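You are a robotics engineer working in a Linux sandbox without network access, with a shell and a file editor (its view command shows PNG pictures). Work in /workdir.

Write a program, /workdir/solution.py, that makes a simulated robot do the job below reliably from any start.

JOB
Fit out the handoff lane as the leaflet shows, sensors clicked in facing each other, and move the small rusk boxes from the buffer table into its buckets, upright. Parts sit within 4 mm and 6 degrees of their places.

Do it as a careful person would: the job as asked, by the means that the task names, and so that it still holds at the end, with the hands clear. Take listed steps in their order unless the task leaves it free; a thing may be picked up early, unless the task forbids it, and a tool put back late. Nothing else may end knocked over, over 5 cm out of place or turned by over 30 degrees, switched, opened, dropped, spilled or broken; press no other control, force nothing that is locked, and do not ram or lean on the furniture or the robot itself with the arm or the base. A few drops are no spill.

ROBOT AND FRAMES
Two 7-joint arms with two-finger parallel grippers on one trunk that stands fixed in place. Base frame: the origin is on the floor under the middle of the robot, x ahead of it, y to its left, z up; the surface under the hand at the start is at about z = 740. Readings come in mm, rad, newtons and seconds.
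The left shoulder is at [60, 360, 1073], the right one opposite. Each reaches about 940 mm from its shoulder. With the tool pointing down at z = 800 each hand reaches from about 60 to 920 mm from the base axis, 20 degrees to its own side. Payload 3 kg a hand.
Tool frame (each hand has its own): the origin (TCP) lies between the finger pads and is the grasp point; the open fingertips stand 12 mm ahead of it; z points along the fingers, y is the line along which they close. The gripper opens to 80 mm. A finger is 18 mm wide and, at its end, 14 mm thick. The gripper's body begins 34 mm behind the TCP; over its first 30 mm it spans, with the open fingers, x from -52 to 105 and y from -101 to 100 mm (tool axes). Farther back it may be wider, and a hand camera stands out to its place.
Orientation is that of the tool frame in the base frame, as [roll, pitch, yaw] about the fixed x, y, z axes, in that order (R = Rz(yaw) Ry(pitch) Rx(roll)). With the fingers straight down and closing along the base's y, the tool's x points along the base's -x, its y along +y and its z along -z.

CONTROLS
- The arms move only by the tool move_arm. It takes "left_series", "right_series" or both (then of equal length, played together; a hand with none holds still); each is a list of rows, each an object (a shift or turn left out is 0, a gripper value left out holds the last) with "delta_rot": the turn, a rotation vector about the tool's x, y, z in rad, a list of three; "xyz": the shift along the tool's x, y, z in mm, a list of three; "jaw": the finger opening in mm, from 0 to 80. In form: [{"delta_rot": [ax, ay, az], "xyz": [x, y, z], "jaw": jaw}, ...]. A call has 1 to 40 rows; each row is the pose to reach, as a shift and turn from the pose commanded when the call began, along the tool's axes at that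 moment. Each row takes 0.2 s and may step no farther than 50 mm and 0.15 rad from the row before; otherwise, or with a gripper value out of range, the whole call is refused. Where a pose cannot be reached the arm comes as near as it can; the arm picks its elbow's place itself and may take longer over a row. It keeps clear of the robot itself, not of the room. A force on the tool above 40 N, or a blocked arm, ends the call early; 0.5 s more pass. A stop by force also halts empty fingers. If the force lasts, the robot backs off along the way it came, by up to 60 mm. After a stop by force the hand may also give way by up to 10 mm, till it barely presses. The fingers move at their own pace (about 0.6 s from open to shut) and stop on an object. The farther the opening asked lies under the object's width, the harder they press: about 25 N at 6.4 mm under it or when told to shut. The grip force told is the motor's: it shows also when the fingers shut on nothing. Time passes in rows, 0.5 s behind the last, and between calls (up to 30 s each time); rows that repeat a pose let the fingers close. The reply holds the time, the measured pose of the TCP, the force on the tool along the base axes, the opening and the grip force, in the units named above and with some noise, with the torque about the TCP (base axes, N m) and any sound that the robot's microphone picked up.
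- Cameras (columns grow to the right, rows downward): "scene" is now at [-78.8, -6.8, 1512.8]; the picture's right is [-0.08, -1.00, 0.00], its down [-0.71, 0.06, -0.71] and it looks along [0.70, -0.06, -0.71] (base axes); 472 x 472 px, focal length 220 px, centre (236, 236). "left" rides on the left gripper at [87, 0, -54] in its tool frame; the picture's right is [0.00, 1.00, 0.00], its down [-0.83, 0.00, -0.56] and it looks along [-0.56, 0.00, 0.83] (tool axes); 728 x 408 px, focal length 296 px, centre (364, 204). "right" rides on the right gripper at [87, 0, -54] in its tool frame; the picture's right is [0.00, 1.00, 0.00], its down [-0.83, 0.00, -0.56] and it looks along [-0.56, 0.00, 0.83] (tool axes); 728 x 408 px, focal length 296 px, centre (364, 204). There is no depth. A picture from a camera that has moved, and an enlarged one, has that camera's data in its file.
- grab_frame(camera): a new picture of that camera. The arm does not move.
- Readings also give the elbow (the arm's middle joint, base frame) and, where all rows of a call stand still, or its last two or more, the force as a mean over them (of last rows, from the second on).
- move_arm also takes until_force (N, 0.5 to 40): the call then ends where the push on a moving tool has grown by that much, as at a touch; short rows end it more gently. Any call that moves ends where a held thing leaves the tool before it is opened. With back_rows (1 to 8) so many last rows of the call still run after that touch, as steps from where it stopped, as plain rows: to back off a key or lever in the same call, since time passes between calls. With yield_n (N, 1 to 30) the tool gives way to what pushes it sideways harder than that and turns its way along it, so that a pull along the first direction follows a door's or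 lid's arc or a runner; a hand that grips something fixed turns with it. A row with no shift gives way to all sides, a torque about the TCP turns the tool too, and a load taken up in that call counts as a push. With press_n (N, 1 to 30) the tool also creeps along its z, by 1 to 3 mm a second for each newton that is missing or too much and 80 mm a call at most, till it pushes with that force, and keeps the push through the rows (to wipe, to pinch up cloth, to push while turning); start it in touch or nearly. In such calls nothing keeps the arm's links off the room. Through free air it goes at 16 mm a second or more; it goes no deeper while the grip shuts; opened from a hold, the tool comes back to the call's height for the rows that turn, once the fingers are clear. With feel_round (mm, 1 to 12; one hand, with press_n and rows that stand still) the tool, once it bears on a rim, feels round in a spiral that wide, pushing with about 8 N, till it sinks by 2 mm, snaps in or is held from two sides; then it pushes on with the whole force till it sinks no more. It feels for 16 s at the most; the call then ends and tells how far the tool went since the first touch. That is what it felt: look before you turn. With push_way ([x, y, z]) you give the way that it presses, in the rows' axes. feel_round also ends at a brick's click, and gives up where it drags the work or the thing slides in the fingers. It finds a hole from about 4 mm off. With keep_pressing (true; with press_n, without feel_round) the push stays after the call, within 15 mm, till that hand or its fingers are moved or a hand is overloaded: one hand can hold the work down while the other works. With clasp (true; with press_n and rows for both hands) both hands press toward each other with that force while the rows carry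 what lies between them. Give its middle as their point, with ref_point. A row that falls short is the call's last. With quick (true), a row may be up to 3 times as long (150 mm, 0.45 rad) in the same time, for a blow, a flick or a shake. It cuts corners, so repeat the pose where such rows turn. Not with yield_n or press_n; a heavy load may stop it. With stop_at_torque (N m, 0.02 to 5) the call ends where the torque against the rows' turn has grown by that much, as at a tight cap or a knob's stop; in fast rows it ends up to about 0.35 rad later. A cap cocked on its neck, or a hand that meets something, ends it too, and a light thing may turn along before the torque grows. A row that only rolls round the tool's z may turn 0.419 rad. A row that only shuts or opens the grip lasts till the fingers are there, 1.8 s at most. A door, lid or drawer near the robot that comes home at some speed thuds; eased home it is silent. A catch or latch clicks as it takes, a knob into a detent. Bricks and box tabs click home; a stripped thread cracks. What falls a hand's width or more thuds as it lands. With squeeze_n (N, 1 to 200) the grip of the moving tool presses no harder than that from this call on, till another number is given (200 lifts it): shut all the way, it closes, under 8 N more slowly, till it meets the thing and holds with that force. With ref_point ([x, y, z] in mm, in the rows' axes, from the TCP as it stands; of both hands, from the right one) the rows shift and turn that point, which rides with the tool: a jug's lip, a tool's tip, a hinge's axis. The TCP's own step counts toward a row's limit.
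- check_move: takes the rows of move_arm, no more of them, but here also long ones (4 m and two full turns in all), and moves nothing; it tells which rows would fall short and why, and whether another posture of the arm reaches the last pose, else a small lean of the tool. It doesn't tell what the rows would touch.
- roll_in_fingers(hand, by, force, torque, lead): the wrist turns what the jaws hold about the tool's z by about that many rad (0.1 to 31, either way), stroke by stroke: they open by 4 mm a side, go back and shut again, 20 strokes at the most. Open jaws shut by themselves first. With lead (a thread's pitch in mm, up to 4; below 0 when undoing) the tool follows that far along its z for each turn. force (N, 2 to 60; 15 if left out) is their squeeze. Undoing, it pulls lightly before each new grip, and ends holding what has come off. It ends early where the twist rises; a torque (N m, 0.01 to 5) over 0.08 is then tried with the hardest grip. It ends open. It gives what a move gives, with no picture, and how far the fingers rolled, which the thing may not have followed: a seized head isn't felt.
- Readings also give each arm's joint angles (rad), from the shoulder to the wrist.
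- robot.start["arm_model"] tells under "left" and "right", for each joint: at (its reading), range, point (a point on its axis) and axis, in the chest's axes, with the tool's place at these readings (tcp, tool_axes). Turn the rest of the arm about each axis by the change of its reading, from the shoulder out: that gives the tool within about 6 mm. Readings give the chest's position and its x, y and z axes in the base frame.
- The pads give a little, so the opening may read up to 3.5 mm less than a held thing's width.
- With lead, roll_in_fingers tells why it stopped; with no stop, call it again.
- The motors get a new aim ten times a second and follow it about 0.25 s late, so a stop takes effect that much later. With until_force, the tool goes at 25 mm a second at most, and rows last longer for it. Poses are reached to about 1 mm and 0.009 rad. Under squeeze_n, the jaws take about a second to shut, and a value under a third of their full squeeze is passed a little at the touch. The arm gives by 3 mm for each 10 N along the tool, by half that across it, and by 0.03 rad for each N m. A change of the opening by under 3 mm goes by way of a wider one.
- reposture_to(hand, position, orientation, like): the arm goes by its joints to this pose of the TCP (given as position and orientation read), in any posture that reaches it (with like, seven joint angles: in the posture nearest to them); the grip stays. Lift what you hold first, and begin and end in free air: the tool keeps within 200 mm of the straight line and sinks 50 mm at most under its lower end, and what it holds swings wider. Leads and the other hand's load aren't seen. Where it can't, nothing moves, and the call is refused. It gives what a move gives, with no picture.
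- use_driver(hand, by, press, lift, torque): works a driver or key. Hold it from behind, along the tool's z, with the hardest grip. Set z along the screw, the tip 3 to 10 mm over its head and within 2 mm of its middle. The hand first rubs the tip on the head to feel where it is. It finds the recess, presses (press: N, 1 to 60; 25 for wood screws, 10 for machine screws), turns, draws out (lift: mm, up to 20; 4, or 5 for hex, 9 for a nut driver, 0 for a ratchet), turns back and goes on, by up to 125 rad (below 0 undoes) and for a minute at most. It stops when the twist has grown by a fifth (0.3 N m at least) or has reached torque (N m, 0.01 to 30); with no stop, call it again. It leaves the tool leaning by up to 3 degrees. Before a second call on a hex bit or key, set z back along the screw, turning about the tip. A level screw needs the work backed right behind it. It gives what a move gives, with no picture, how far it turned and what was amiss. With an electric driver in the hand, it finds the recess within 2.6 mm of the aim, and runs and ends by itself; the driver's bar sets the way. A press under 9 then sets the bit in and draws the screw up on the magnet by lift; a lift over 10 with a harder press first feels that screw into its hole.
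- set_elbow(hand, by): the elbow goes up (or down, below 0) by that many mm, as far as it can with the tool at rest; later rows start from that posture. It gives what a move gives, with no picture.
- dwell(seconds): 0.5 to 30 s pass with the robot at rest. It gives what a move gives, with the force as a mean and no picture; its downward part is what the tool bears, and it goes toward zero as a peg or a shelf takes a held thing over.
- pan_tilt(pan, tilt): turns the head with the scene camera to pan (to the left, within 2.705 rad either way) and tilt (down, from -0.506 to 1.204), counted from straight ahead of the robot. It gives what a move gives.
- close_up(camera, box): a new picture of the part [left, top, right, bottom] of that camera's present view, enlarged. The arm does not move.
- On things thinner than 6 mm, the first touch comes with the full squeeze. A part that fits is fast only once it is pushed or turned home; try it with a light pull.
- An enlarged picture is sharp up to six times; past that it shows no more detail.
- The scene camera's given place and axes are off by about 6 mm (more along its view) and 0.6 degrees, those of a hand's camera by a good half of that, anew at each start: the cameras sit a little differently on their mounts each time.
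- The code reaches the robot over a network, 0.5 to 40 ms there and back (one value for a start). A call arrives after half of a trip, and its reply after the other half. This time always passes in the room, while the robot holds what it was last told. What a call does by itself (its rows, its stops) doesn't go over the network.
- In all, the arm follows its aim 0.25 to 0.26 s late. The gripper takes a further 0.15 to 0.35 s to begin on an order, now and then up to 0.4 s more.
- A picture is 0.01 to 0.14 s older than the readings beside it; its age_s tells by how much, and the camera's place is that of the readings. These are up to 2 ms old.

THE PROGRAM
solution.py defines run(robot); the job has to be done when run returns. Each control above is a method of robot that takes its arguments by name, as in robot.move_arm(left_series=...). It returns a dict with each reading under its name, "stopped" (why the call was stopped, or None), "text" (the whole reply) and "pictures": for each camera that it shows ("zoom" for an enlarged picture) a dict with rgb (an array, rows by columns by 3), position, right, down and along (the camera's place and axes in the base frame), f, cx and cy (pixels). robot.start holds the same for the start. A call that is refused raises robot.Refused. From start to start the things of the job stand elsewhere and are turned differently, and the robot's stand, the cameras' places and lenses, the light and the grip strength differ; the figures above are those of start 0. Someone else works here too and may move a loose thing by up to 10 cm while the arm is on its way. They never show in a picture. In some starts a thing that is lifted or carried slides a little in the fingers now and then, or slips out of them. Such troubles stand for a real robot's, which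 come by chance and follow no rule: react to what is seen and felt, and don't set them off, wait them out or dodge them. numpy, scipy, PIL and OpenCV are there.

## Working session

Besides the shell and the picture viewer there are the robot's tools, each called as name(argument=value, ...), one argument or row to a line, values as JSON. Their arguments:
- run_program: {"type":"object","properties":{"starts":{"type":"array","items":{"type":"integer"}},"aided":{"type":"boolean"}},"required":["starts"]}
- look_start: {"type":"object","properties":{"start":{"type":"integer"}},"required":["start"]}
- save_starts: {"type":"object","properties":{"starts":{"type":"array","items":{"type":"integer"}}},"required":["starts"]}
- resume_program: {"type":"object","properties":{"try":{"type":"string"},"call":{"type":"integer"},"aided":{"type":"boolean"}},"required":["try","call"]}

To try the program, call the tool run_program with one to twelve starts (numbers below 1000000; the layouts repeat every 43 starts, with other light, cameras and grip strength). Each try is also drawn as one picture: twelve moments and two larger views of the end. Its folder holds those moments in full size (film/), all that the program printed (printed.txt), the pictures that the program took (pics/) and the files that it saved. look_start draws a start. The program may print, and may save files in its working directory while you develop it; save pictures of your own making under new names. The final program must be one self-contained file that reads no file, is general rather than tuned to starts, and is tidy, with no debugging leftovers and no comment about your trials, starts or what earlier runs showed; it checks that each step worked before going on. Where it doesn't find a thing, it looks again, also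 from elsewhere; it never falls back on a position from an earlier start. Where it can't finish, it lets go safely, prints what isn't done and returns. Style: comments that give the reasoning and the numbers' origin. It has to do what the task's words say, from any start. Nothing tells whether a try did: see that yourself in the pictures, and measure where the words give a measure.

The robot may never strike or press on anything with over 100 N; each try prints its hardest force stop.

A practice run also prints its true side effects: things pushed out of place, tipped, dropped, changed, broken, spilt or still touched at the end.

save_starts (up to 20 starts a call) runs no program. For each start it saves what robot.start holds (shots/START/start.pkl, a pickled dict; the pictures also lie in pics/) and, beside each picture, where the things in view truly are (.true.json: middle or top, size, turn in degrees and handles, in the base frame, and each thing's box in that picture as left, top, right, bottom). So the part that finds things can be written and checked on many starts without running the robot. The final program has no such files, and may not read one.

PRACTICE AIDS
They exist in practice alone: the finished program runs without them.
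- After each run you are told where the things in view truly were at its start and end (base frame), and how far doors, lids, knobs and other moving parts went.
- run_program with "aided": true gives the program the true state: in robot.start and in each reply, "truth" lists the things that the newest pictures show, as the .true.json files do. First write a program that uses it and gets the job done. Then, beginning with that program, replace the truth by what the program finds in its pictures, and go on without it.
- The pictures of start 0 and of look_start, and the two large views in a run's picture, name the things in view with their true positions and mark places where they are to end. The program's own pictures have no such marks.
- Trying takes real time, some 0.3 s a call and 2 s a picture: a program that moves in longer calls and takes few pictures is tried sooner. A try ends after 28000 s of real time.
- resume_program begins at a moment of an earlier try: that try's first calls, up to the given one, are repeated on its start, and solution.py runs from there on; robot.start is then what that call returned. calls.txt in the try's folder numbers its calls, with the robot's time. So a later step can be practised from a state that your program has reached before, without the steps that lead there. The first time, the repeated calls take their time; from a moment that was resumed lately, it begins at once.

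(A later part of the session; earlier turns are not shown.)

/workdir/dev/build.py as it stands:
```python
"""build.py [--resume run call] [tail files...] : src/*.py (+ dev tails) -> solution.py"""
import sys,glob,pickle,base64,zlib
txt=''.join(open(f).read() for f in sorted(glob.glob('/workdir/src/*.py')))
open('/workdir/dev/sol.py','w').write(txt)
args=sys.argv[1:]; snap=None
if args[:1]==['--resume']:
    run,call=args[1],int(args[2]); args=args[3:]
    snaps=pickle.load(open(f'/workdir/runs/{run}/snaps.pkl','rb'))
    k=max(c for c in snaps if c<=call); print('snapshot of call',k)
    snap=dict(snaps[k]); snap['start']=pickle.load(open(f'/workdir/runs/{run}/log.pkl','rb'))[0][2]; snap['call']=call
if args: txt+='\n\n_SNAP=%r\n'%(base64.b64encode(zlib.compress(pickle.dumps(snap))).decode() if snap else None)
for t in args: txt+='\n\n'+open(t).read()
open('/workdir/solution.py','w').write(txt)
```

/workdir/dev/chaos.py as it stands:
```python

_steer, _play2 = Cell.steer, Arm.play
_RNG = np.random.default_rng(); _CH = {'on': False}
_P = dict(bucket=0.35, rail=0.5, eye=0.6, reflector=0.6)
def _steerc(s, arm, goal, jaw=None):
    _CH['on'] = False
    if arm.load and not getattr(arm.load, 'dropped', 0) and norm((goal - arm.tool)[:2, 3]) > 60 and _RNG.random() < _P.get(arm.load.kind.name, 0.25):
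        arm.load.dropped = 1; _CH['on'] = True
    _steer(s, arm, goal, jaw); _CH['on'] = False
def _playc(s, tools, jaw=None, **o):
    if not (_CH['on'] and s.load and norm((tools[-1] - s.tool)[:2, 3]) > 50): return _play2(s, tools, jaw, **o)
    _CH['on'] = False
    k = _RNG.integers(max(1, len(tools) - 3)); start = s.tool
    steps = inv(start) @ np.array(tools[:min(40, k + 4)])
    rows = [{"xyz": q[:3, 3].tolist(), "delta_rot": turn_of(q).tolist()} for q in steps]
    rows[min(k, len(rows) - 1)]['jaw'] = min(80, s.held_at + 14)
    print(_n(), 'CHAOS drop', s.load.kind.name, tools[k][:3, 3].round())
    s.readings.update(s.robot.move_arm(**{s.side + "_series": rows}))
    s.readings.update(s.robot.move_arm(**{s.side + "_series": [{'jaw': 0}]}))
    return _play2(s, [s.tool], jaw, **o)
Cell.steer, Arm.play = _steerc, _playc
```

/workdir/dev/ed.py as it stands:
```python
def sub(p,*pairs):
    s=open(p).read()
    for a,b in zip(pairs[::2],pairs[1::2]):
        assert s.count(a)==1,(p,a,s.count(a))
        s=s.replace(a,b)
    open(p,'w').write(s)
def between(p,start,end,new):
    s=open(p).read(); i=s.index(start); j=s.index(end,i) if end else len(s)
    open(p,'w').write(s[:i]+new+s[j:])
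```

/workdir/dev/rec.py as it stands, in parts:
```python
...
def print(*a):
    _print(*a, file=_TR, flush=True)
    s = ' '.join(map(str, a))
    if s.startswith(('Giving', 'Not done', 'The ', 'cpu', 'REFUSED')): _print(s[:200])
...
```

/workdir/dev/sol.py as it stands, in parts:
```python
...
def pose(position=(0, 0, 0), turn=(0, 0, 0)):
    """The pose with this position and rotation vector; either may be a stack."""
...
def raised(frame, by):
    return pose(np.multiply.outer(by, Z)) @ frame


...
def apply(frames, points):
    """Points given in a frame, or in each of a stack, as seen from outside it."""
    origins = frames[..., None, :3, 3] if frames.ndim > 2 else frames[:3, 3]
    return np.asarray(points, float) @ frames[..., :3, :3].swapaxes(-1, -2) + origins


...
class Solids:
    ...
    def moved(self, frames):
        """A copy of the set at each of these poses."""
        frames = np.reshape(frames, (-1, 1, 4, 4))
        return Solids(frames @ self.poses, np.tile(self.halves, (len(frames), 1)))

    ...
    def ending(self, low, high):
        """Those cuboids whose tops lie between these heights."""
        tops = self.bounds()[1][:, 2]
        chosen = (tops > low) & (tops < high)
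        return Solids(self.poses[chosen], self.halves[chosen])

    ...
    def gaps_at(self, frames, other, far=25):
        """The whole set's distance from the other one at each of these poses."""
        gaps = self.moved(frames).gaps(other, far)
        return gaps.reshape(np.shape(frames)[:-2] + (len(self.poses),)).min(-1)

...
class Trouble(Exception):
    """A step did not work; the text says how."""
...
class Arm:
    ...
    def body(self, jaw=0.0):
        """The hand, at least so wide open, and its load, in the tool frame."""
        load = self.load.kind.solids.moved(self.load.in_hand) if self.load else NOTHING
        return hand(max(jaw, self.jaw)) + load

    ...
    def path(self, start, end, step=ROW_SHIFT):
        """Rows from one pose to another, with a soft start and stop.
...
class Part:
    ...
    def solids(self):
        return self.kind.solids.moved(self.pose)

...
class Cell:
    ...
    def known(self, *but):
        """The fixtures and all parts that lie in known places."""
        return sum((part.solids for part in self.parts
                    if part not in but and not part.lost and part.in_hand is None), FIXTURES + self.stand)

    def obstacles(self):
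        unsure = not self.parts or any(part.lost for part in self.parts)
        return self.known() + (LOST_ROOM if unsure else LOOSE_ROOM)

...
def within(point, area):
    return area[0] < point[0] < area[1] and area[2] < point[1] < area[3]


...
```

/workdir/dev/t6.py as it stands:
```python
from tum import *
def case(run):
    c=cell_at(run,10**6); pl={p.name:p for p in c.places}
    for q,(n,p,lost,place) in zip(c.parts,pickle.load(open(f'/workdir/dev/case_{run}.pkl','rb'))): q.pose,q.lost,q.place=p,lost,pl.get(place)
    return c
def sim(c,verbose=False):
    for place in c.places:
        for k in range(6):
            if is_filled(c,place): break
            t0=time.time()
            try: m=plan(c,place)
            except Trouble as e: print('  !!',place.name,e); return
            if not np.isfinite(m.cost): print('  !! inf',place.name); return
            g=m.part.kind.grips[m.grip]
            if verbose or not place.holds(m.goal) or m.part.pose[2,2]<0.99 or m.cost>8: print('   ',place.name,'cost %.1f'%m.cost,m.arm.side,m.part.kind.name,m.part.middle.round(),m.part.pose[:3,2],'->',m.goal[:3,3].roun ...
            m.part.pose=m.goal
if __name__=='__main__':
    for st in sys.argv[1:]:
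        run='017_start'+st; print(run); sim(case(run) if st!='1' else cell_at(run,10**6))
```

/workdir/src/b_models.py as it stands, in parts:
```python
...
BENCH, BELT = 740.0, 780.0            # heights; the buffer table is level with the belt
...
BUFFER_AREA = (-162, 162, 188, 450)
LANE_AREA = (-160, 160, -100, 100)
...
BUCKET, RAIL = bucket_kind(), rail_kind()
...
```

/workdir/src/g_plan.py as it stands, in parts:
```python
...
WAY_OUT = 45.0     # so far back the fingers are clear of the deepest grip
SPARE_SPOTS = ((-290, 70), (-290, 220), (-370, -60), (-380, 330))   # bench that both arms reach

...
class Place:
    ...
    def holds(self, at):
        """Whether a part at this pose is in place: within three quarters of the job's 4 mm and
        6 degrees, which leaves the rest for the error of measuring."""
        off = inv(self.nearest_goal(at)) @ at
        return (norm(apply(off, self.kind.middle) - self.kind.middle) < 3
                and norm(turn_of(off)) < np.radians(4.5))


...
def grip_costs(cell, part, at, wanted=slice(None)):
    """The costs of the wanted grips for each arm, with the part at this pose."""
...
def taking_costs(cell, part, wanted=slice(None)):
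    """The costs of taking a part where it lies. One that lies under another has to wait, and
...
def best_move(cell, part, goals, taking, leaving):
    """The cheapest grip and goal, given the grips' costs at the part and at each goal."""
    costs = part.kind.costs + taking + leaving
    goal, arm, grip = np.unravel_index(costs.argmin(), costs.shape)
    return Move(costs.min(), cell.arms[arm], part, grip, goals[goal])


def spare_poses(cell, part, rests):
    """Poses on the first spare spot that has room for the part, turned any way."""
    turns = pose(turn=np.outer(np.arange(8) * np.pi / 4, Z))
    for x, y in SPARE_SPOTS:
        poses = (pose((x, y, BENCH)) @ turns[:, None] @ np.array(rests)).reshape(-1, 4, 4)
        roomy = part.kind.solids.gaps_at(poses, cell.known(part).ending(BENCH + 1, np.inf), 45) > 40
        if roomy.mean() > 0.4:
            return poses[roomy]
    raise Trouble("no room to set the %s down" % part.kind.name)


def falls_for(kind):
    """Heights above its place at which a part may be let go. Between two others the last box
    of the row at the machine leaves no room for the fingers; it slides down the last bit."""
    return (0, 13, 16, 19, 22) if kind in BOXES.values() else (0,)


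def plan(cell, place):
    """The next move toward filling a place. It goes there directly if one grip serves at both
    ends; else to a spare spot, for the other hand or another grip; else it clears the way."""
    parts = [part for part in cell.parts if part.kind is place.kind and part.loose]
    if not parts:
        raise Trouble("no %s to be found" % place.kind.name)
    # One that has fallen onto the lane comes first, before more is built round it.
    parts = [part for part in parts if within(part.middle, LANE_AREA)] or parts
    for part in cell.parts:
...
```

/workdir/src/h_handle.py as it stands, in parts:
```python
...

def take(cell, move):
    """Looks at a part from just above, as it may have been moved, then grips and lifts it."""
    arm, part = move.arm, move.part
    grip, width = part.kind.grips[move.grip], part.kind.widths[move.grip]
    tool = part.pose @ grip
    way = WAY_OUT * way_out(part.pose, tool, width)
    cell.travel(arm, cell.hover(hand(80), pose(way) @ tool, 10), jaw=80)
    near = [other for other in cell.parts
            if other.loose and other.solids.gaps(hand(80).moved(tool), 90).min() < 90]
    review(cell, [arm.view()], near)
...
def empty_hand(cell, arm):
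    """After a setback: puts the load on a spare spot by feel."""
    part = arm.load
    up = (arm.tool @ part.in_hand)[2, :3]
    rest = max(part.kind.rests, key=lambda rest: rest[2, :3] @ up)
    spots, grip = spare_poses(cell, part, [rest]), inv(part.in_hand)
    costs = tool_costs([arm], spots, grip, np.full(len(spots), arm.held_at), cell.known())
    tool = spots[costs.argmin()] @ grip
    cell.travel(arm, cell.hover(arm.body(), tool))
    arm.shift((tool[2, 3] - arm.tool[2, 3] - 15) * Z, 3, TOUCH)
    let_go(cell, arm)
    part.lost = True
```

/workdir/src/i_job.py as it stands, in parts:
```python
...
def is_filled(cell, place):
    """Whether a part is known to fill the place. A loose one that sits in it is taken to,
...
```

```bash
cd /workdir && python - <<'E'
import sys; sys.path.insert(0,'dev')
from ed import *
between('src/g_plan.py','def spare_poses','def falls_for','''def spare_poses(kind, rests, obstacles):
    """Poses on the first spare spot that has room for a part, turned any way."""
    turns = pose(turn=np.outer(np.arange(8) * np.pi / 4, Z))
    for x, y in SPARE_SPOTS:
        poses = (pose((x, y, BENCH)) @ turns[:, None] @ np.array(rests)).reshape(-1, 4, 4)
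        roomy = kind.solids.gaps_at(poses, obstacles.ending(BENCH + 1, np.inf), 45) > 40
        if roomy.mean() > 0.4:
            return poses[roomy]
    raise Trouble("no room to set the %s down" % kind.name)


''')
between('src/g_plan.py','def plan(cell',None,'''def cheapest(moves):
    return min(moves, key=lambda move: move.cost)


def staging(cell, part, rests, leaving):
    """The best move of a part to a spare spot, at the cost of all that is to follow: one or two
    more moves, the last with these costs of leaving it in its place."""
    spots = spare_poses(part.kind, rests, cell.known(part))
    taking, onward, moves = taking_costs(cell, part), leaving.min(0), []
    there = np.array([grip_costs(cell, part, spot) for spot in spots])
    for _ in range(2):
        later = DETOUR + (part.kind.costs + there + onward).min((1, 2), keepdims=True)
        moves.append(best_move(cell, part, spots, taking, there + later))
        onward = (there + later).min(0)
    return cheapest(moves)


def setting_aside(cell, part):
    """The best move of a part to a spare spot, upright if that can be done."""
    taking = taking_costs(cell, part)
    for rests in (part.kind.rests[:1], part.kind.rests):
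        spots = spare_poses(part.kind, rests, cell.known())
        there = [grip_costs(cell, part, spot, np.isfinite(taking).any(0)) for spot in spots]
        move = best_move(cell, part, spots, taking, np.array(there))
        if np.isfinite(move.cost):
            break
    return move


def plan(cell, place):
    """The next move toward filling a place. It goes there directly if one grip serves well at
    both ends; else to a spare spot, for the other hand or another grip; else it clears the way."""
    kind = place.kind
    parts = [part for part in cell.parts if part.kind is kind and part.loose]
    if not parts:
        raise Trouble("no %s to be found" % kind.name)
    # One that has fallen onto the lane comes first, before more is built round it.
    parts = [part for part in parts if within(part.middle, LANE_AREA)] or parts
    way_in = kind.solids.moved(raised(place.pose, np.arange(0, 100, 20)))
    blocking = [part for part in cell.parts if part.loose and part.solids.gaps(way_in, 2).min() < 0]
    if blocking and blocking[0].kind is not kind:
        return setting_aside(cell, blocking[0])
    parts = blocking[:1] or parts

    goals, leaving = [], []
    for fall in falls_for(kind):
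        if fall == 0 or np.isinf(np.min(leaving[:len(kind.twins)])):
            goals += list(place.goals)
            leaving += [grip_costs(cell, parts[0], goal) + fall / 6 for goal in raised(place.goals, fall)]
    leaving = np.array(leaving)
    useful = np.isfinite(leaving).any((0, 1))
    move = cheapest(best_move(cell, part, goals, taking_costs(cell, part, useful), leaving)
                    for part in parts)
    for detours, rests in enumerate((kind.rests[:1], kind.rests), 1):
        if move.cost > (kind.costs + leaving).min() + 2 * DETOUR * detours:
            part = min(parts, key=lambda part: taking_costs(cell, part).min())
            move = cheapest([move, staging(cell, part, rests, leaving)])

    # What can be in the hand's way lies within the half length of its body.
    near = parts[0].solids + way_in
    gaps = {part: part.solids.gaps(near, 105).min() for part in cell.parts if part.loose and part not in parts}
    for part in sorted(gaps, key=gaps.get):
        if np.isinf(move.cost) and gaps[part] < 105:
            move = setting_aside(cell, part)
    return move
''')
sub('src/g_plan.py','SPARE_SPOTS =','DETOUR = 3.0       # the cost of one more move; a plain, roomy grip costs 1 or 2\nSPARE_SPOTS =')
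sub('src/h_handle.py','spare_poses(cell, part, [rest])','spare_poses(part.kind, [rest], cell.known())')
sub('src/i_job.py','''    take(cell, move)
''','''    if np.isinf(move.cost):
        move.part.lost = True   # it may not lie quite as it was seen to
        raise Trouble("no grip takes the %s to its place" % move.part.kind.name)
    take(cell, move)
''')
E
python dev/build.py; cd dev; cat > t9.py <<'E'
from t6 import *
rng=np.random.default_rng(int(sys.argv[1])); t00=time.time(); bad=[];n=0
while time.time()-t00<540:
    st=rng.choice([0,3,5,7,9,10,11]); c=case('017_start%d'%st)
    k=rng.integers(20)
    for i,place in enumerate(c.places[:k+1]):
        if not is_filled(c,place):
            ps=[p for p in c.parts if p.kind is place.kind and p.loose]; p=ps[rng.integers(len(ps))]
            src=p.middle; p.pose=place.pose
            if i<k: is_filled(c,place)
    if place.pose is not p.pose or p.place: continue
    for _ in range(300):
        xy=src[:2]+(place.pose[:2,3]-src[:2])*rng.random()+rng.normal(0,30,2)
        r=p.kind.rests[rng.integers(6)]
        if p.kind is RAIL and abs(r[2,0])>.5: continue
        z=BELT if within(xy,BUFFER_AREA) or within(xy,LANE_AREA) else BENCH
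        at=pose((*xy,z),Z*rng.uniform(0,7))@r
        if p.kind.solids.gaps_at(at,c.known(p),1)>-.01: break
    else: continue
    p.pose=at; n+=1; out=[]; t0=time.time()
    for j in range(6):
        try: m=plan(c,place)
        except Trouble as e: out.append(str(e)); break
        out.append('%s%s %.0f'%('' if m.part is p else m.part.kind.name+' ','>' if place.holds(m.goal) else 's',m.cost))
        if np.isinf(m.cost): break
        m.part.pose=m.goal
        if is_filled(c,place): break
    ok=is_filled(c,place)
    print('ok ' if ok else 'BAD',st,place.name,apply(at,p.kind.middle).round(),at[:3,2].round(1),at[2,:3].round(),out,'%.0fs'%(time.time()-t0),flush=True)
E
(OMP_NUM_THREADS=1 timeout 575 python t9.py 1 > /tmp/t9a.txt 2>&1 &  OMP_NUM_THREADS=1 timeout 575 python t9.py 2 > /tmp/t9b.txt 2>&1; wait); cat /tmp/t9?.txt | sort -k1,1 -k3 | cut -c1-200
```

```text
BAD 7 bucket 4 [-122. -183.  768.] [0.5 0.8 0. ] [-1.  0.  0.] ['> inf'] 9s
BAD 5 eye [ 142. -118.  775.] [0. 0. 1.] [0. 0. 1.] ['blue box s 1', 'yellow box s 1', '> inf'] 48s
BAD 5 eye [-10.  96. 792.] [ 0.7 -0.7  0. ] [-1.  0.  0.] ['blue box s 1', 'yellow box s 1', '> inf'] 47s
BAD 5 eye [-14.  83. 795.] [ 1.  -0.2  0. ] [0. 1. 0.] ['blue box s 1', 'yellow box s 1', '> inf'] 49s
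BAD 11 eye [-67.  97. 790.] [ 0.4 -0.9  0. ] [1. 0. 0.] ['blue box s 0', 'yellow box s 0', '> inf'] 55s
BAD 3 right box of row 4 [-80. 146. 764.] [ 0.5 -0.8  0. ] [1. 0. 0.] ['> inf'] 34s
ok  5 bucket 1 [  94. -241.  805.] [-0.6 -0.8  0. ] [0. 1. 0.] ['bucket > 5'] 0s
ok  10 bucket 1 [ -28. -268.  756.] [ 0. -0. -1.] [ 0.  0. -1.] ['bucket > 5'] 0s
ok  3 bucket 2 [  1. -32. 845.] [ 0.9 -0.5  0. ] [0. 1. 0.] ['s 9', 'bucket > 2'] 11s
ok  7 bucket 2 [  28. -214.  768.] [-0.3  0.9  0. ] [-1.  0.  0.] ['bucket > 2'] 1s
ok  0 bucket 2 [ -15. -146.  805.] [1.  0.3 0. ] [0. 1. 0.] ['bucket > 2'] 1s
ok  0 bucket 2 [ 31. -85. 796.] [ 0.  0. -1.] [ 0.  0. -1.] ['s 12', 'bucket > 2'] 11s
ok  10 bucket 2 [-133. -186.  805.] [ 0.5 -0.9  0. ] [0. 1. 0.] ['bucket > 2'] 1s
ok  7 bucket 3 [  15. -230.  805.] [-0.5  0.9  0. ] [ 0. -1.  0.] ['> 5'] 1s
ok  7 bucket 3 [  16. -192.  805.] [0.9 0.4 0. ] [0. 1. 0.] ['bucket > 2'] 1s
ok  0 bucket 3 [  59. -148.  768.] [0.1 1.  0. ] [-1.  0.  0.] ['bucket > 2'] 1s
ok  3 bucket 3 [ 118. -251.  756.] [ 0.  0. -1.] [ 0.  0. -1.] ['bucket > 2'] 2s
ok  5 bucket 3 [ 135. -238.  756.] [0. 0. 1.] [0. 0. 1.] ['> 2'] 1s
ok  3 bucket 3 [-108. -272.  805.] [-0.9  0.5  0. ] [0. 1. 0.] ['bucket > 2'] 1s
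ok  3 bucket 3 [-20. -70. 845.] [0.9 0.4 0. ] [ 0. -1.  0.] ['s 13', 'bucket > 2'] 6s
ok  3 bucket 3 [-246.  -68.  805.] [-0.9  0.4  0. ] [ 0. -1.  0.] ['bucket > 2'] 1s
ok  0 bucket 3 [-69. -38. 845.] [ 1.  -0.1  0. ] [0. 1. 0.] ['s 9', '> 2'] 4s
ok  0 bucket 4 [ -14. -190.  756.] [0. 0. 1.] [0. 0. 1.] ['> 3'] 1s
ok  0 bucket 4 [ -76. -209.  768.] [-0. -1.  0.] [-1.  0.  0.] ['> 8'] 3s
ok  7 bucket 4 [ 107. -243.  805.] [ 1.  -0.3  0. ] [ 0. -1.  0.] ['s 10', '> 5'] 14s
ok  7 bucket 4 [-100. -238.  756.] [ 0.  0. -1.] [ 0.  0. -1.] ['s 12', '> 5'] 12s
ok  10 bucket 4 [-139.  -81.  845.] [0.3 1.  0. ] [0. 1. 0.] ['> 5'] 2s
ok  0 bucket 4 [-256. -172.  805.] [0.7 0.7 0. ] [0. 1. 0.] ['> 7'] 1s
ok  9 eye [   4. -403.  762.] [-0. -0. -1.] [ 0.  0. -1.] ['s 14', '> 6'] 15s
ok  11 eye [  48. -176.  750.] [-1.   0.2  0. ] [1. 0. 0.] ['s 17', '> 6'] 16s
ok  11 eye [ -1. -96. 795.] [-0.2 -1.   0. ] [0. 1. 0.] ['s 12', '> 1'] 5s
ok  10 eye [ -64. -359.  775.] [0. 0. 1.] [0. 0. 1.] ['> 3'] 0s
ok  0 eye [-101.  152.  752.] [ 1.  -0.2  0. ] [-1.  0.  0.] ['blue box s 0', 'yellow box s 0', 's 19', '> 6'] 54s
ok  10 left box of row 1 [ 35. 144. 764.] [-0.5  0.9  0. ] [1. 0. 0.] ['yellow box > 2'] 1s
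ok  7 left box of row 1 [ 41. 149. 760.] [-0.1  1.   0. ] [ 0. -1.  0.] ['yellow box > 3'] 0s
ok  3 left box of row 1 [ 47. 159. 778.] [0. 0. 1.] [0. 0. 1.] ['> 2'] 1s
ok  10 left box of row 1 [ 63. 144. 778.] [0. 0. 1.] [0. 0. 1.] ['yellow box > 2'] 1s
ok  7 left box of row 1 [ 69. 136. 778.] [ 0. -0. -1.] [ 0.  0. -1.] ['yellow box > 2'] 1s
ok  0 left box of row 1 [ 93. 223. 800.] [-0. -1.  0.] [0. 1. 0.] ['yellow box > 3'] 1s
ok  0 left box of row 1 [-13. 223. 804.] [-0.3 -1.   0. ] [1. 0. 0.] ['yellow box > 3'] 1s
ok  11 left box of row 1 [107. 214. 818.] [-0. -0. -1.] [ 0.  0. -1.] ['yellow box > 1'] 1s
ok  3 left box of row 1 [109. 264. 804.] [-0.6  0.8  0. ] [-1.  0.  0.] ['yellow box > 2'] 1s
ok  7 left box of row 1 [118. 153. 778.] [-0.  0. -1.] [ 0.  0. -1.] ['yellow box > 3'] 0s
ok  0 left box of row 1 [127. 192. 818.] [ 0.  0. -1.] [ 0.  0. -1.] ['yellow box > 3'] 1s
ok  10 left box of row 1 [139. 210. 800.] [-1.   0.1  0. ] [ 0. -1.  0.] ['yellow box > 6'] 1s
ok  3 left box of row 2 [ -3. 145. 764.] [ 0.7 -0.7  0. ] [-1.  0.  0.] ['red box > 0'] 1s
ok  7 left box of row 2 [ 36. 294. 804.] [1.  0.3 0. ] [-1.  0.  0.] ['red box > 0'] 1s
ok  5 left box of row 2 [ 48. 231. 804.] [-0.5 -0.9  0. ] [1. 0. 0.] ['red box > 0'] 2s
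ok  11 left box of row 2 [ 60. 128. 778.] [0. 0. 1.] [0. 0. 1.] ['red box > 0'] 2s
ok  10 left box of row 2 [ 62. 192. 818.] [0. 0. 1.] [0. 0. 1.] ['red box > 0'] 1s
ok  10 left box of row 2 [-10. 136. 778.] [0. 0. 1.] [0. 0. 1.] ['red box > 0'] 2s
ok  10 left box of row 2 [-13. 321. 818.] [0. 0. 1.] [0. 0. 1.] ['red box > 0'] 1s
ok  10 left box of row 2 [-134.  294.  800.] [0.6 0.8 0. ] [0. 1. 0.] ['red box > 0'] 1s
ok  11 left box of row 2 [-69. 290. 818.] [0. 0. 1.] [0. 0. 1.] ['> 0'] 2s
ok  3 left box of row 3 [  5. 262. 818.] [-0.  0. -1.] [ 0.  0. -1.] ['yellow box > 0'] 1s
ok  11 left box of row 3 [ 11. 157. 778.] [-0. -0. -1.] [ 0.  0. -1.] ['yellow box > 0'] 1s
ok  7 left box of row 3 [ 41. 217. 818.] [0. 0. 1.] [0. 0. 1.] ['> 0'] 1s
ok  5 left box of row 3 [-17. 241. 818.] [0. 0. 1.] [0. 0. 1.] ['yellow box > 0'] 1s
ok  7 left box of row 3 [-17. 368. 800.] [-0.5 -0.9  0. ] [0. 1. 0.] ['yellow box > 0'] 1s
ok  10 left box of row 3 [-43. 144. 778.] [0. 0. 1.] [0. 0. 1.] ['yellow box > 0'] 1s
ok  0 left box of row 4 [ -9. 208. 804.] [0.9 0.5 0. ] [-1.  0.  0.] ['s 6', '> 1'] 5s
ok  9 left box of row 4 [ 32. 341. 818.] [ 0. -0. -1.] [ 0.  0. -1.] ['s 11', '> 5'] 24s
ok  10 left box of row 4 [ 36. 218. 804.] [-0.5 -0.9  0. ] [1. 0. 0.] ['s 7', '> 1'] 5s
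ok  10 left box of row 4 [-109.  193.  800.] [-0.4 -0.9  0. ] [ 0. -1.  0.] ['s 10', '> 6'] 29s
ok  3 left box of row 4 [-146.  285.  804.] [ 0.1 -1.   0. ] [-1.  0.  0.] ['s 6', '> 0'] 6s
ok  9 left box of row 4 [-154.  251.  818.] [ 0. -0. -1.] [ 0.  0. -1.] ['s 11', '> 5'] 25s
ok  11 left box of row 4 [-43. 233. 800.] [-0.6  0.8  0. ] [ 0. -1.  0.] ['> 7'] 4s
ok  0 left box of row 4 [-87. 202. 818.] [-0.  0. -1.] [ 0.  0. -1.] ['s 12', '> 5'] 24s
ok  10 left box of row 4 [101. 370. 804.] [ 0.9 -0.5  0. ] [-1.  0.  0.] ['s 10', '> 6'] 24s
ok  10 left rail [  16. -227.  750.] [ 0.  0. -1.] [ 0.  0. -1.] ['> 3'] 1s
ok  11 left rail [ -21. -265.  750.] [0. 0. 1.] [0. 0. 1.] ['> 3'] 1s
ok  0 left rail [ -24. -314.  748.] [0.2 1.  0. ] [ 0. -1.  0.] ['rail > 3'] 1s
ok  3 left rail [ -34. -355.  748.] [ 0.7 -0.8  0. ] [ 0. -1.  0.] ['rail > 3'] 1s
ok  7 left rail [ -38. -221.  748.] [ 0.7 -0.7  0. ] [0. 1. 0.] ['rail > 6'] 1s
ok  7 left rail [ -54. -346.  750.] [-0.  0. -1.] [ 0.  0. -1.] ['> 7'] 1s
ok  10 left rail [ -58. -193.  750.] [ 0. -0. -1.] [ 0.  0. -1.] ['rail > 4'] 1s
ok  3 left rail [ -60. -243.  748.] [0.4 0.9 0. ] [ 0. -1.  0.] ['rail > 3'] 1s
ok  3 left rail [ -61. -349.  750.] [0. 0. 1.] [0. 0. 1.] ['> 3'] 1s
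ok  7 left rail [ -72. -266.  748.] [ 1.  -0.2  0. ] [0. 1. 0.] ['rail > 8'] 1s
ok  0 left rail [ -81. -292.  748.] [-1.   0.2  0. ] [ 0. -1.  0.] ['rail > 3'] 1s
ok  11 left rail [-247. -268.  748.] [ 0.9 -0.5  0. ] [0. 1. 0.] ['rail > 3'] 1s
ok  7 middle box of row 1 [  3. 139. 760.] [ 0.9 -0.4  0. ] [0. 1. 0.] ['blue box > 7'] 1s
ok  10 middle box of row 1 [ -2. 129. 778.] [-0.  0. -1.] [ 0.  0. -1.] ['blue box > 6'] 3s
ok  7 middle box of row 1 [-114.  234.  800.] [-0.7 -0.7  0. ] [ 0. -1.  0.] ['blue box > 7'] 2s
ok  0 middle box of row 1 [-118.  295.  804.] [-0.8 -0.6  0. ] [1. 0. 0.] ['blue box > 6'] 5s
ok  7 middle box of row 2 [ -1. 157. 778.] [0. 0. 1.] [0. 0. 1.] ['red box > 3'] 1s
ok  9 middle box of row 2 [ -6. 190. 818.] [-0.  0. -1.] [ 0.  0. -1.] ['red box > 3'] 2s
ok  5 middle box of row 2 [ 12. 146. 778.] [-0.  0. -1.] [ 0.  0. -1.] ['red box > 3'] 1s
ok  9 middle box of row 2 [ 23. 264. 818.] [ 0.  0. -1.] [ 0.  0. -1.] ['red box > 7'] 1s
ok  9 middle box of row 2 [ 41. 288. 800.] [0.9 0.4 0. ] [0. 1. 0.] ['red box > 3'] 1s
ok  9 middle box of row 2 [ 45. 193. 800.] [-0.5  0.8  0. ] [ 0. -1.  0.] ['red box > 7'] 1s
ok  3 middle box of row 2 [ 57. 159. 778.] [ 0.  0. -1.] [ 0.  0. -1.] ['red box > 3'] 1s
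ok  3 middle box of row 2 [ 67. 125. 778.] [0. 0. 1.] [0. 0. 1.] ['red box > 3'] 1s
ok  5 middle box of row 2 [-19. 220. 804.] [ 0.4 -0.9  0. ] [1. 0. 0.] ['red box > 3'] 1s
ok  9 middle box of row 2 [-52. 301. 800.] [0.7 0.7 0. ] [ 0. -1.  0.] ['red box > 3'] 1s
ok  7 middle box of row 2 [-69. 299. 800.] [0.3 0.9 0. ] [ 0. -1.  0.] ['red box > 5'] 1s
ok  3 middle box of row 3 [ 21. 134. 764.] [-0.9  0.4  0. ] [-1.  0.  0.] ['blue box > 3'] 2s
ok  7 middle box of row 3 [ 90. 328. 818.] [0. 0. 1.] [0. 0. 1.] ['> 3'] 1s
ok  0 middle box of row 3 [-112.  191.  804.] [-0.8  0.6  0. ] [1. 0. 0.] ['blue box > 3'] 1s
ok  5 middle box of row 3 [-123.  193.  804.] [-0.9  0.4  0. ] [-1.  0.  0.] ['blue box > 3'] 1s
ok  11 middle box of row 3 [-132.  291.  818.] [-0. -0. -1.] [ 0.  0. -1.] ['blue box s 6', 'blue box > 3'] 6s
ok  11 middle box of row 3 [-34. 151. 778.] [-0. -0. -1.] [ 0.  0. -1.] ['blue box > 3'] 2s
ok  11 middle box of row 3 [-90. 160. 764.] [-1. -0.  0.] [1. 0. 0.] ['blue box > 3'] 1s
ok  0 middle box of row 3 [101. 240. 804.] [-0.8 -0.5  0. ] [1. 0. 0.] ['blue box > 3'] 1s
ok  11 middle box of row 3 [103. 255. 818.] [ 0.  0. -1.] [ 0.  0. -1.] ['blue box > 3'] 1s
ok  10 middle box of row 3 [109. 289. 818.] [0. 0. 1.] [0. 0. 1.] ['blue box > 3'] 2s
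ok  9 middle box of row 3 [124. 313. 804.] [-0.5  0.9  0. ] [1. 0. 0.] ['blue box > 3'] 1s
ok  0 middle box of row 3 [141. 404. 804.] [-0.7  0.7  0. ] [-1.  0.  0.] ['blue box > 5'] 1s
ok  0 middle box of row 4 [ 12. 299. 800.] [-0.4  0.9  0. ] [ 0. -1.  0.] ['s 9', '> 3'] 6s
ok  3 middle box of row 4 [ 13. 282. 818.] [-0.  0. -1.] [ 0.  0. -1.] ['s 14', 's 9', '> 3'] 30s
ok  5 middle box of row 4 [ 39. 269. 818.] [ 0. -0. -1.] [ 0.  0. -1.] ['s 15', 's 9', '> 3'] 32s
ok  3 middle box of row 4 [-13. 213. 804.] [ 0.9 -0.5  0. ] [-1.  0.  0.] ['s 10', '> 3'] 6s
ok  9 middle box of row 4 [-16. 224. 804.] [0.9 0.5 0. ] [1. 0. 0.] ['s 9', '> 3'] 6s
ok  10 middle box of row 4 [-190.  125.  764.] [0.7 0.7 0. ] [-1.  0.  0.] ['s 16', 's 9', '> 3'] 38s
ok  3 middle box of row 4 [-29. 218. 818.] [ 0.  0. -1.] [ 0.  0. -1.] ['s 15', 's 9', '> 3'] 27s
ok  0 middle box of row 4 [-64. 290. 804.] [0.1 1.  0. ] [1. 0. 0.] ['s 9', '> 3'] 7s
ok  11 middle box of row 4 [-65. 148. 778.] [0. 0. 1.] [0. 0. 1.] ['> 4'] 2s
ok  10 middle box of row 4 [-69. 210. 800.] [-0.9  0.4  0. ] [ 0. -1.  0.] ['s 9', '> 3'] 6s
ok  5 middle box of row 4 [-83. 291. 818.] [-0.  0. -1.] [ 0.  0. -1.] ['s 15', 's 9', '> 3'] 33s
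ok  3 middle box of row 4 [-95. 335. 818.] [-0. -0. -1.] [ 0.  0. -1.] ['s 15', 's 9', '> 3'] 35s
ok  11 middle box of row 4 [-96. 347. 800.] [-0.7 -0.7  0. ] [ 0. -1.  0.] ['s 9', '> 3'] 8s
ok  10 middle box of row 4 [-99. 237. 800.] [0.6 0.8 0. ] [0. 1. 0.] ['s 9', '> 3'] 6s
ok  10 reflector [   1. -359.  758.] [0.3 1.  0. ] [ 0. -1.  0.] ['> 5'] 0s
ok  10 reflector [   2. -266.  778.] [0. 0. 1.] [0. 0. 1.] ['> 2'] 1s
ok  11 reflector [  14. -217.  748.] [0.8 0.6 0. ] [-1.  0.  0.] ['> 9'] 3s
ok  10 reflector [  36. -360.  778.] [0. 0. 1.] [0. 0. 1.] ['> 2'] 0s
ok  7 reflector [ -69. -305.  758.] [-1.  -0.3  0. ] [0. 1. 0.] ['s 12', '> 6'] 16s
ok  11 reflector [ 204. -271.  758.] [ 0.2 -1.   0. ] [0. 1. 0.] ['s 15', '> 5'] 12s
ok  7 reflector [-116. -202.  765.] [ 0. -0. -1.] [ 0.  0. -1.] ['s 15', '> 7'] 17s
ok  7 reflector [-131. -229.  758.] [ 0.7 -0.7  0. ] [ 0. -1.  0.] ['> 7'] 0s
ok  0 right box of row 1 [ 30. 150. 778.] [0. 0. 1.] [0. 0. 1.] ['yellow box > 2'] 1s
ok  11 right box of row 1 [ 36. 378. 804.] [-0.1 -1.   0. ] [-1.  0.  0.] ['yellow box > 1'] 1s
ok  3 right box of row 1 [ 39. 399. 800.] [-0.8  0.6  0. ] [ 0. -1.  0.] ['yellow box > 1'] 1s
ok  5 right box of row 1 [ 56. 150. 764.] [-0.9  0.4  0. ] [1. 0. 0.] ['yellow box > 2'] 1s
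ok  9 right box of row 1 [-23. 378. 800.] [-1.   0.1  0. ] [ 0. -1.  0.] ['yellow box > 1'] 1s
ok  11 right box of row 1 [-34. 160. 760.] [ 1. -0.  0.] [ 0. -1.  0.] ['yellow box > 4'] 1s
ok  10 right box of row 1 [134. 194. 818.] [-0. -0. -1.] [ 0.  0. -1.] ['yellow box > 5'] 1s
ok  7 right box of row 1 [139. 198. 800.] [ 1.  -0.1  0. ] [0. 1. 0.] ['yellow box > 3'] 1s
ok  5 right box of row 2 [ 76. 142. 760.] [-0.2  1.   0. ] [ 0. -1.  0.] ['blue box > 1'] 1s
ok  5 right box of row 2 [-157.  260.  818.] [0. 0. 1.] [0. 0. 1.] ['blue box > 1'] 1s
ok  7 right box of row 2 [-64. 126. 778.] [ 0. -0. -1.] [ 0.  0. -1.] ['blue box > 1'] 1s
ok  3 right box of row 2 [-67. 193. 800.] [-0.1 -1.   0. ] [ 0. -1.  0.] ['blue box > 0'] 1s
ok  10 right box of row 2 [-92. 208. 804.] [ 0.9 -0.5  0. ] [-1.  0.  0.] ['blue box > 1'] 1s
ok  3 right box of row 2 [100. 143. 778.] [0. 0. 1.] [0. 0. 1.] ['blue box > 0'] 2s
ok  5 right box of row 2 [117. 309. 818.] [ 0.  0. -1.] [ 0.  0. -1.] ['blue box > 1'] 1s
ok  3 right box of row 2 [133. 319. 804.] [-0.7 -0.7  0. ] [-1.  0.  0.] ['blue box > 0'] 1s
ok  5 right box of row 2 [150. 357. 818.] [0. 0. 1.] [0. 0. 1.] ['blue box > 1'] 1s
ok  10 right box of row 3 [  7. 152. 778.] [ 0.  0. -1.] [ 0.  0. -1.] ['red box > 0'] 1s
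ok  7 right box of row 3 [ -5. 226. 804.] [-0.6  0.8  0. ] [-1.  0.  0.] ['red box > 0'] 1s
ok  5 right box of row 3 [ 28. 272. 804.] [0.7 0.7 0. ] [1. 0. 0.] ['red box > 0'] 1s
ok  7 right box of row 3 [ 38. 253. 800.] [ 1.  -0.2  0. ] [0. 1. 0.] ['red box > 4'] 1s
ok  10 right box of row 3 [-160.  369.  818.] [0. 0. 1.] [0. 0. 1.] ['> 1'] 1s
ok  9 right box of row 3 [-20. 122. 764.] [-1.  0.  0.] [1. 0. 0.] ['red box > 0'] 1s
ok  5 right box of row 3 [-36. 149. 778.] [0. 0. 1.] [0. 0. 1.] ['red box > 0'] 1s
ok  5 right box of row 3 [-75. 156. 778.] [-0.  0. -1.] [ 0.  0. -1.] ['red box > 0'] 1s
ok  7 right box of row 4 [ 21. 136. 778.] [0. 0. 1.] [0. 0. 1.] ['> 0'] 1s
ok  11 right box of row 4 [ 30. 310. 804.] [ 0.9 -0.5  0. ] [-1.  0.  0.] ['s 10', '> 5'] 26s
ok  3 right box of row 4 [ 57. 213. 818.] [-0. -0. -1.] [ 0.  0. -1.] ['s 13', 's 6', '> 0'] 29s
ok  3 right box of row 4 [-102.  348.  804.] [-0.9  0.5  0. ] [-1.  0.  0.] ['s 10', '> 6'] 24s
ok  0 right box of row 4 [-21. 203. 800.] [-0.9  0.5  0. ] [0. 1. 0.] ['> 7'] 4s
ok  0 right box of row 4 [-34. 223. 804.] [ 0.1 -1.   0. ] [-1.  0.  0.] ['s 12', '> 1'] 5s
ok  0 right box of row 4 [-83. 292. 804.] [ 0.6 -0.8  0. ] [-1.  0.  0.] ['s 6', '> 1'] 6s
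ok  7 right rail [  35. -257.  748.] [-0.6  0.8  0. ] [ 0. -1.  0.] ['s 23', 's 16', '> 5'] 12s
ok  3 right rail [  37. -231.  750.] [0. 0. 1.] [0. 0. 1.] ['> 3'] 1s
ok  10 right rail [  51. -378.  750.] [ 0. -0. -1.] [ 0.  0. -1.] ['> 3'] 1s
ok  3 right rail [ -17. -322.  748.] [-0.6  0.8  0. ] [ 0. -1.  0.] ['s 17', '> 6'] 7s
ok  10 right rail [ -18. -243.  750.] [-0.  0. -1.] [ 0.  0. -1.] ['> 3'] 1s
ok  3 right rail [ -19. -259.  748.] [ 0.7 -0.7  0. ] [0. 1. 0.] ['s 17', '> 6'] 7s
ok  7 right rail [ -33. -319.  748.] [-0.6  0.8  0. ] [ 0. -1.  0.] ['s 16', '> 5'] 8s
ok  10 right rail [-100. -292.  750.] [0. 0. 1.] [0. 0. 1.] ['> 3'] 1s
ok  7 right rail [-132. -308.  750.] [ 0. -0. -1.] [ 0.  0. -1.] ['> 3'] 1s
ok  11 right rail [-141. -244.  750.] [ 0.  0. -1.] [ 0.  0. -1.] ['> 4'] 1s
```

```bash
cd /workdir && python dev/build.py dev/rec.py dev/x4.py dev/chaos.py && python -c "import ast;ast.parse(open('solution.py').read())"
```

```text
(no output)
```

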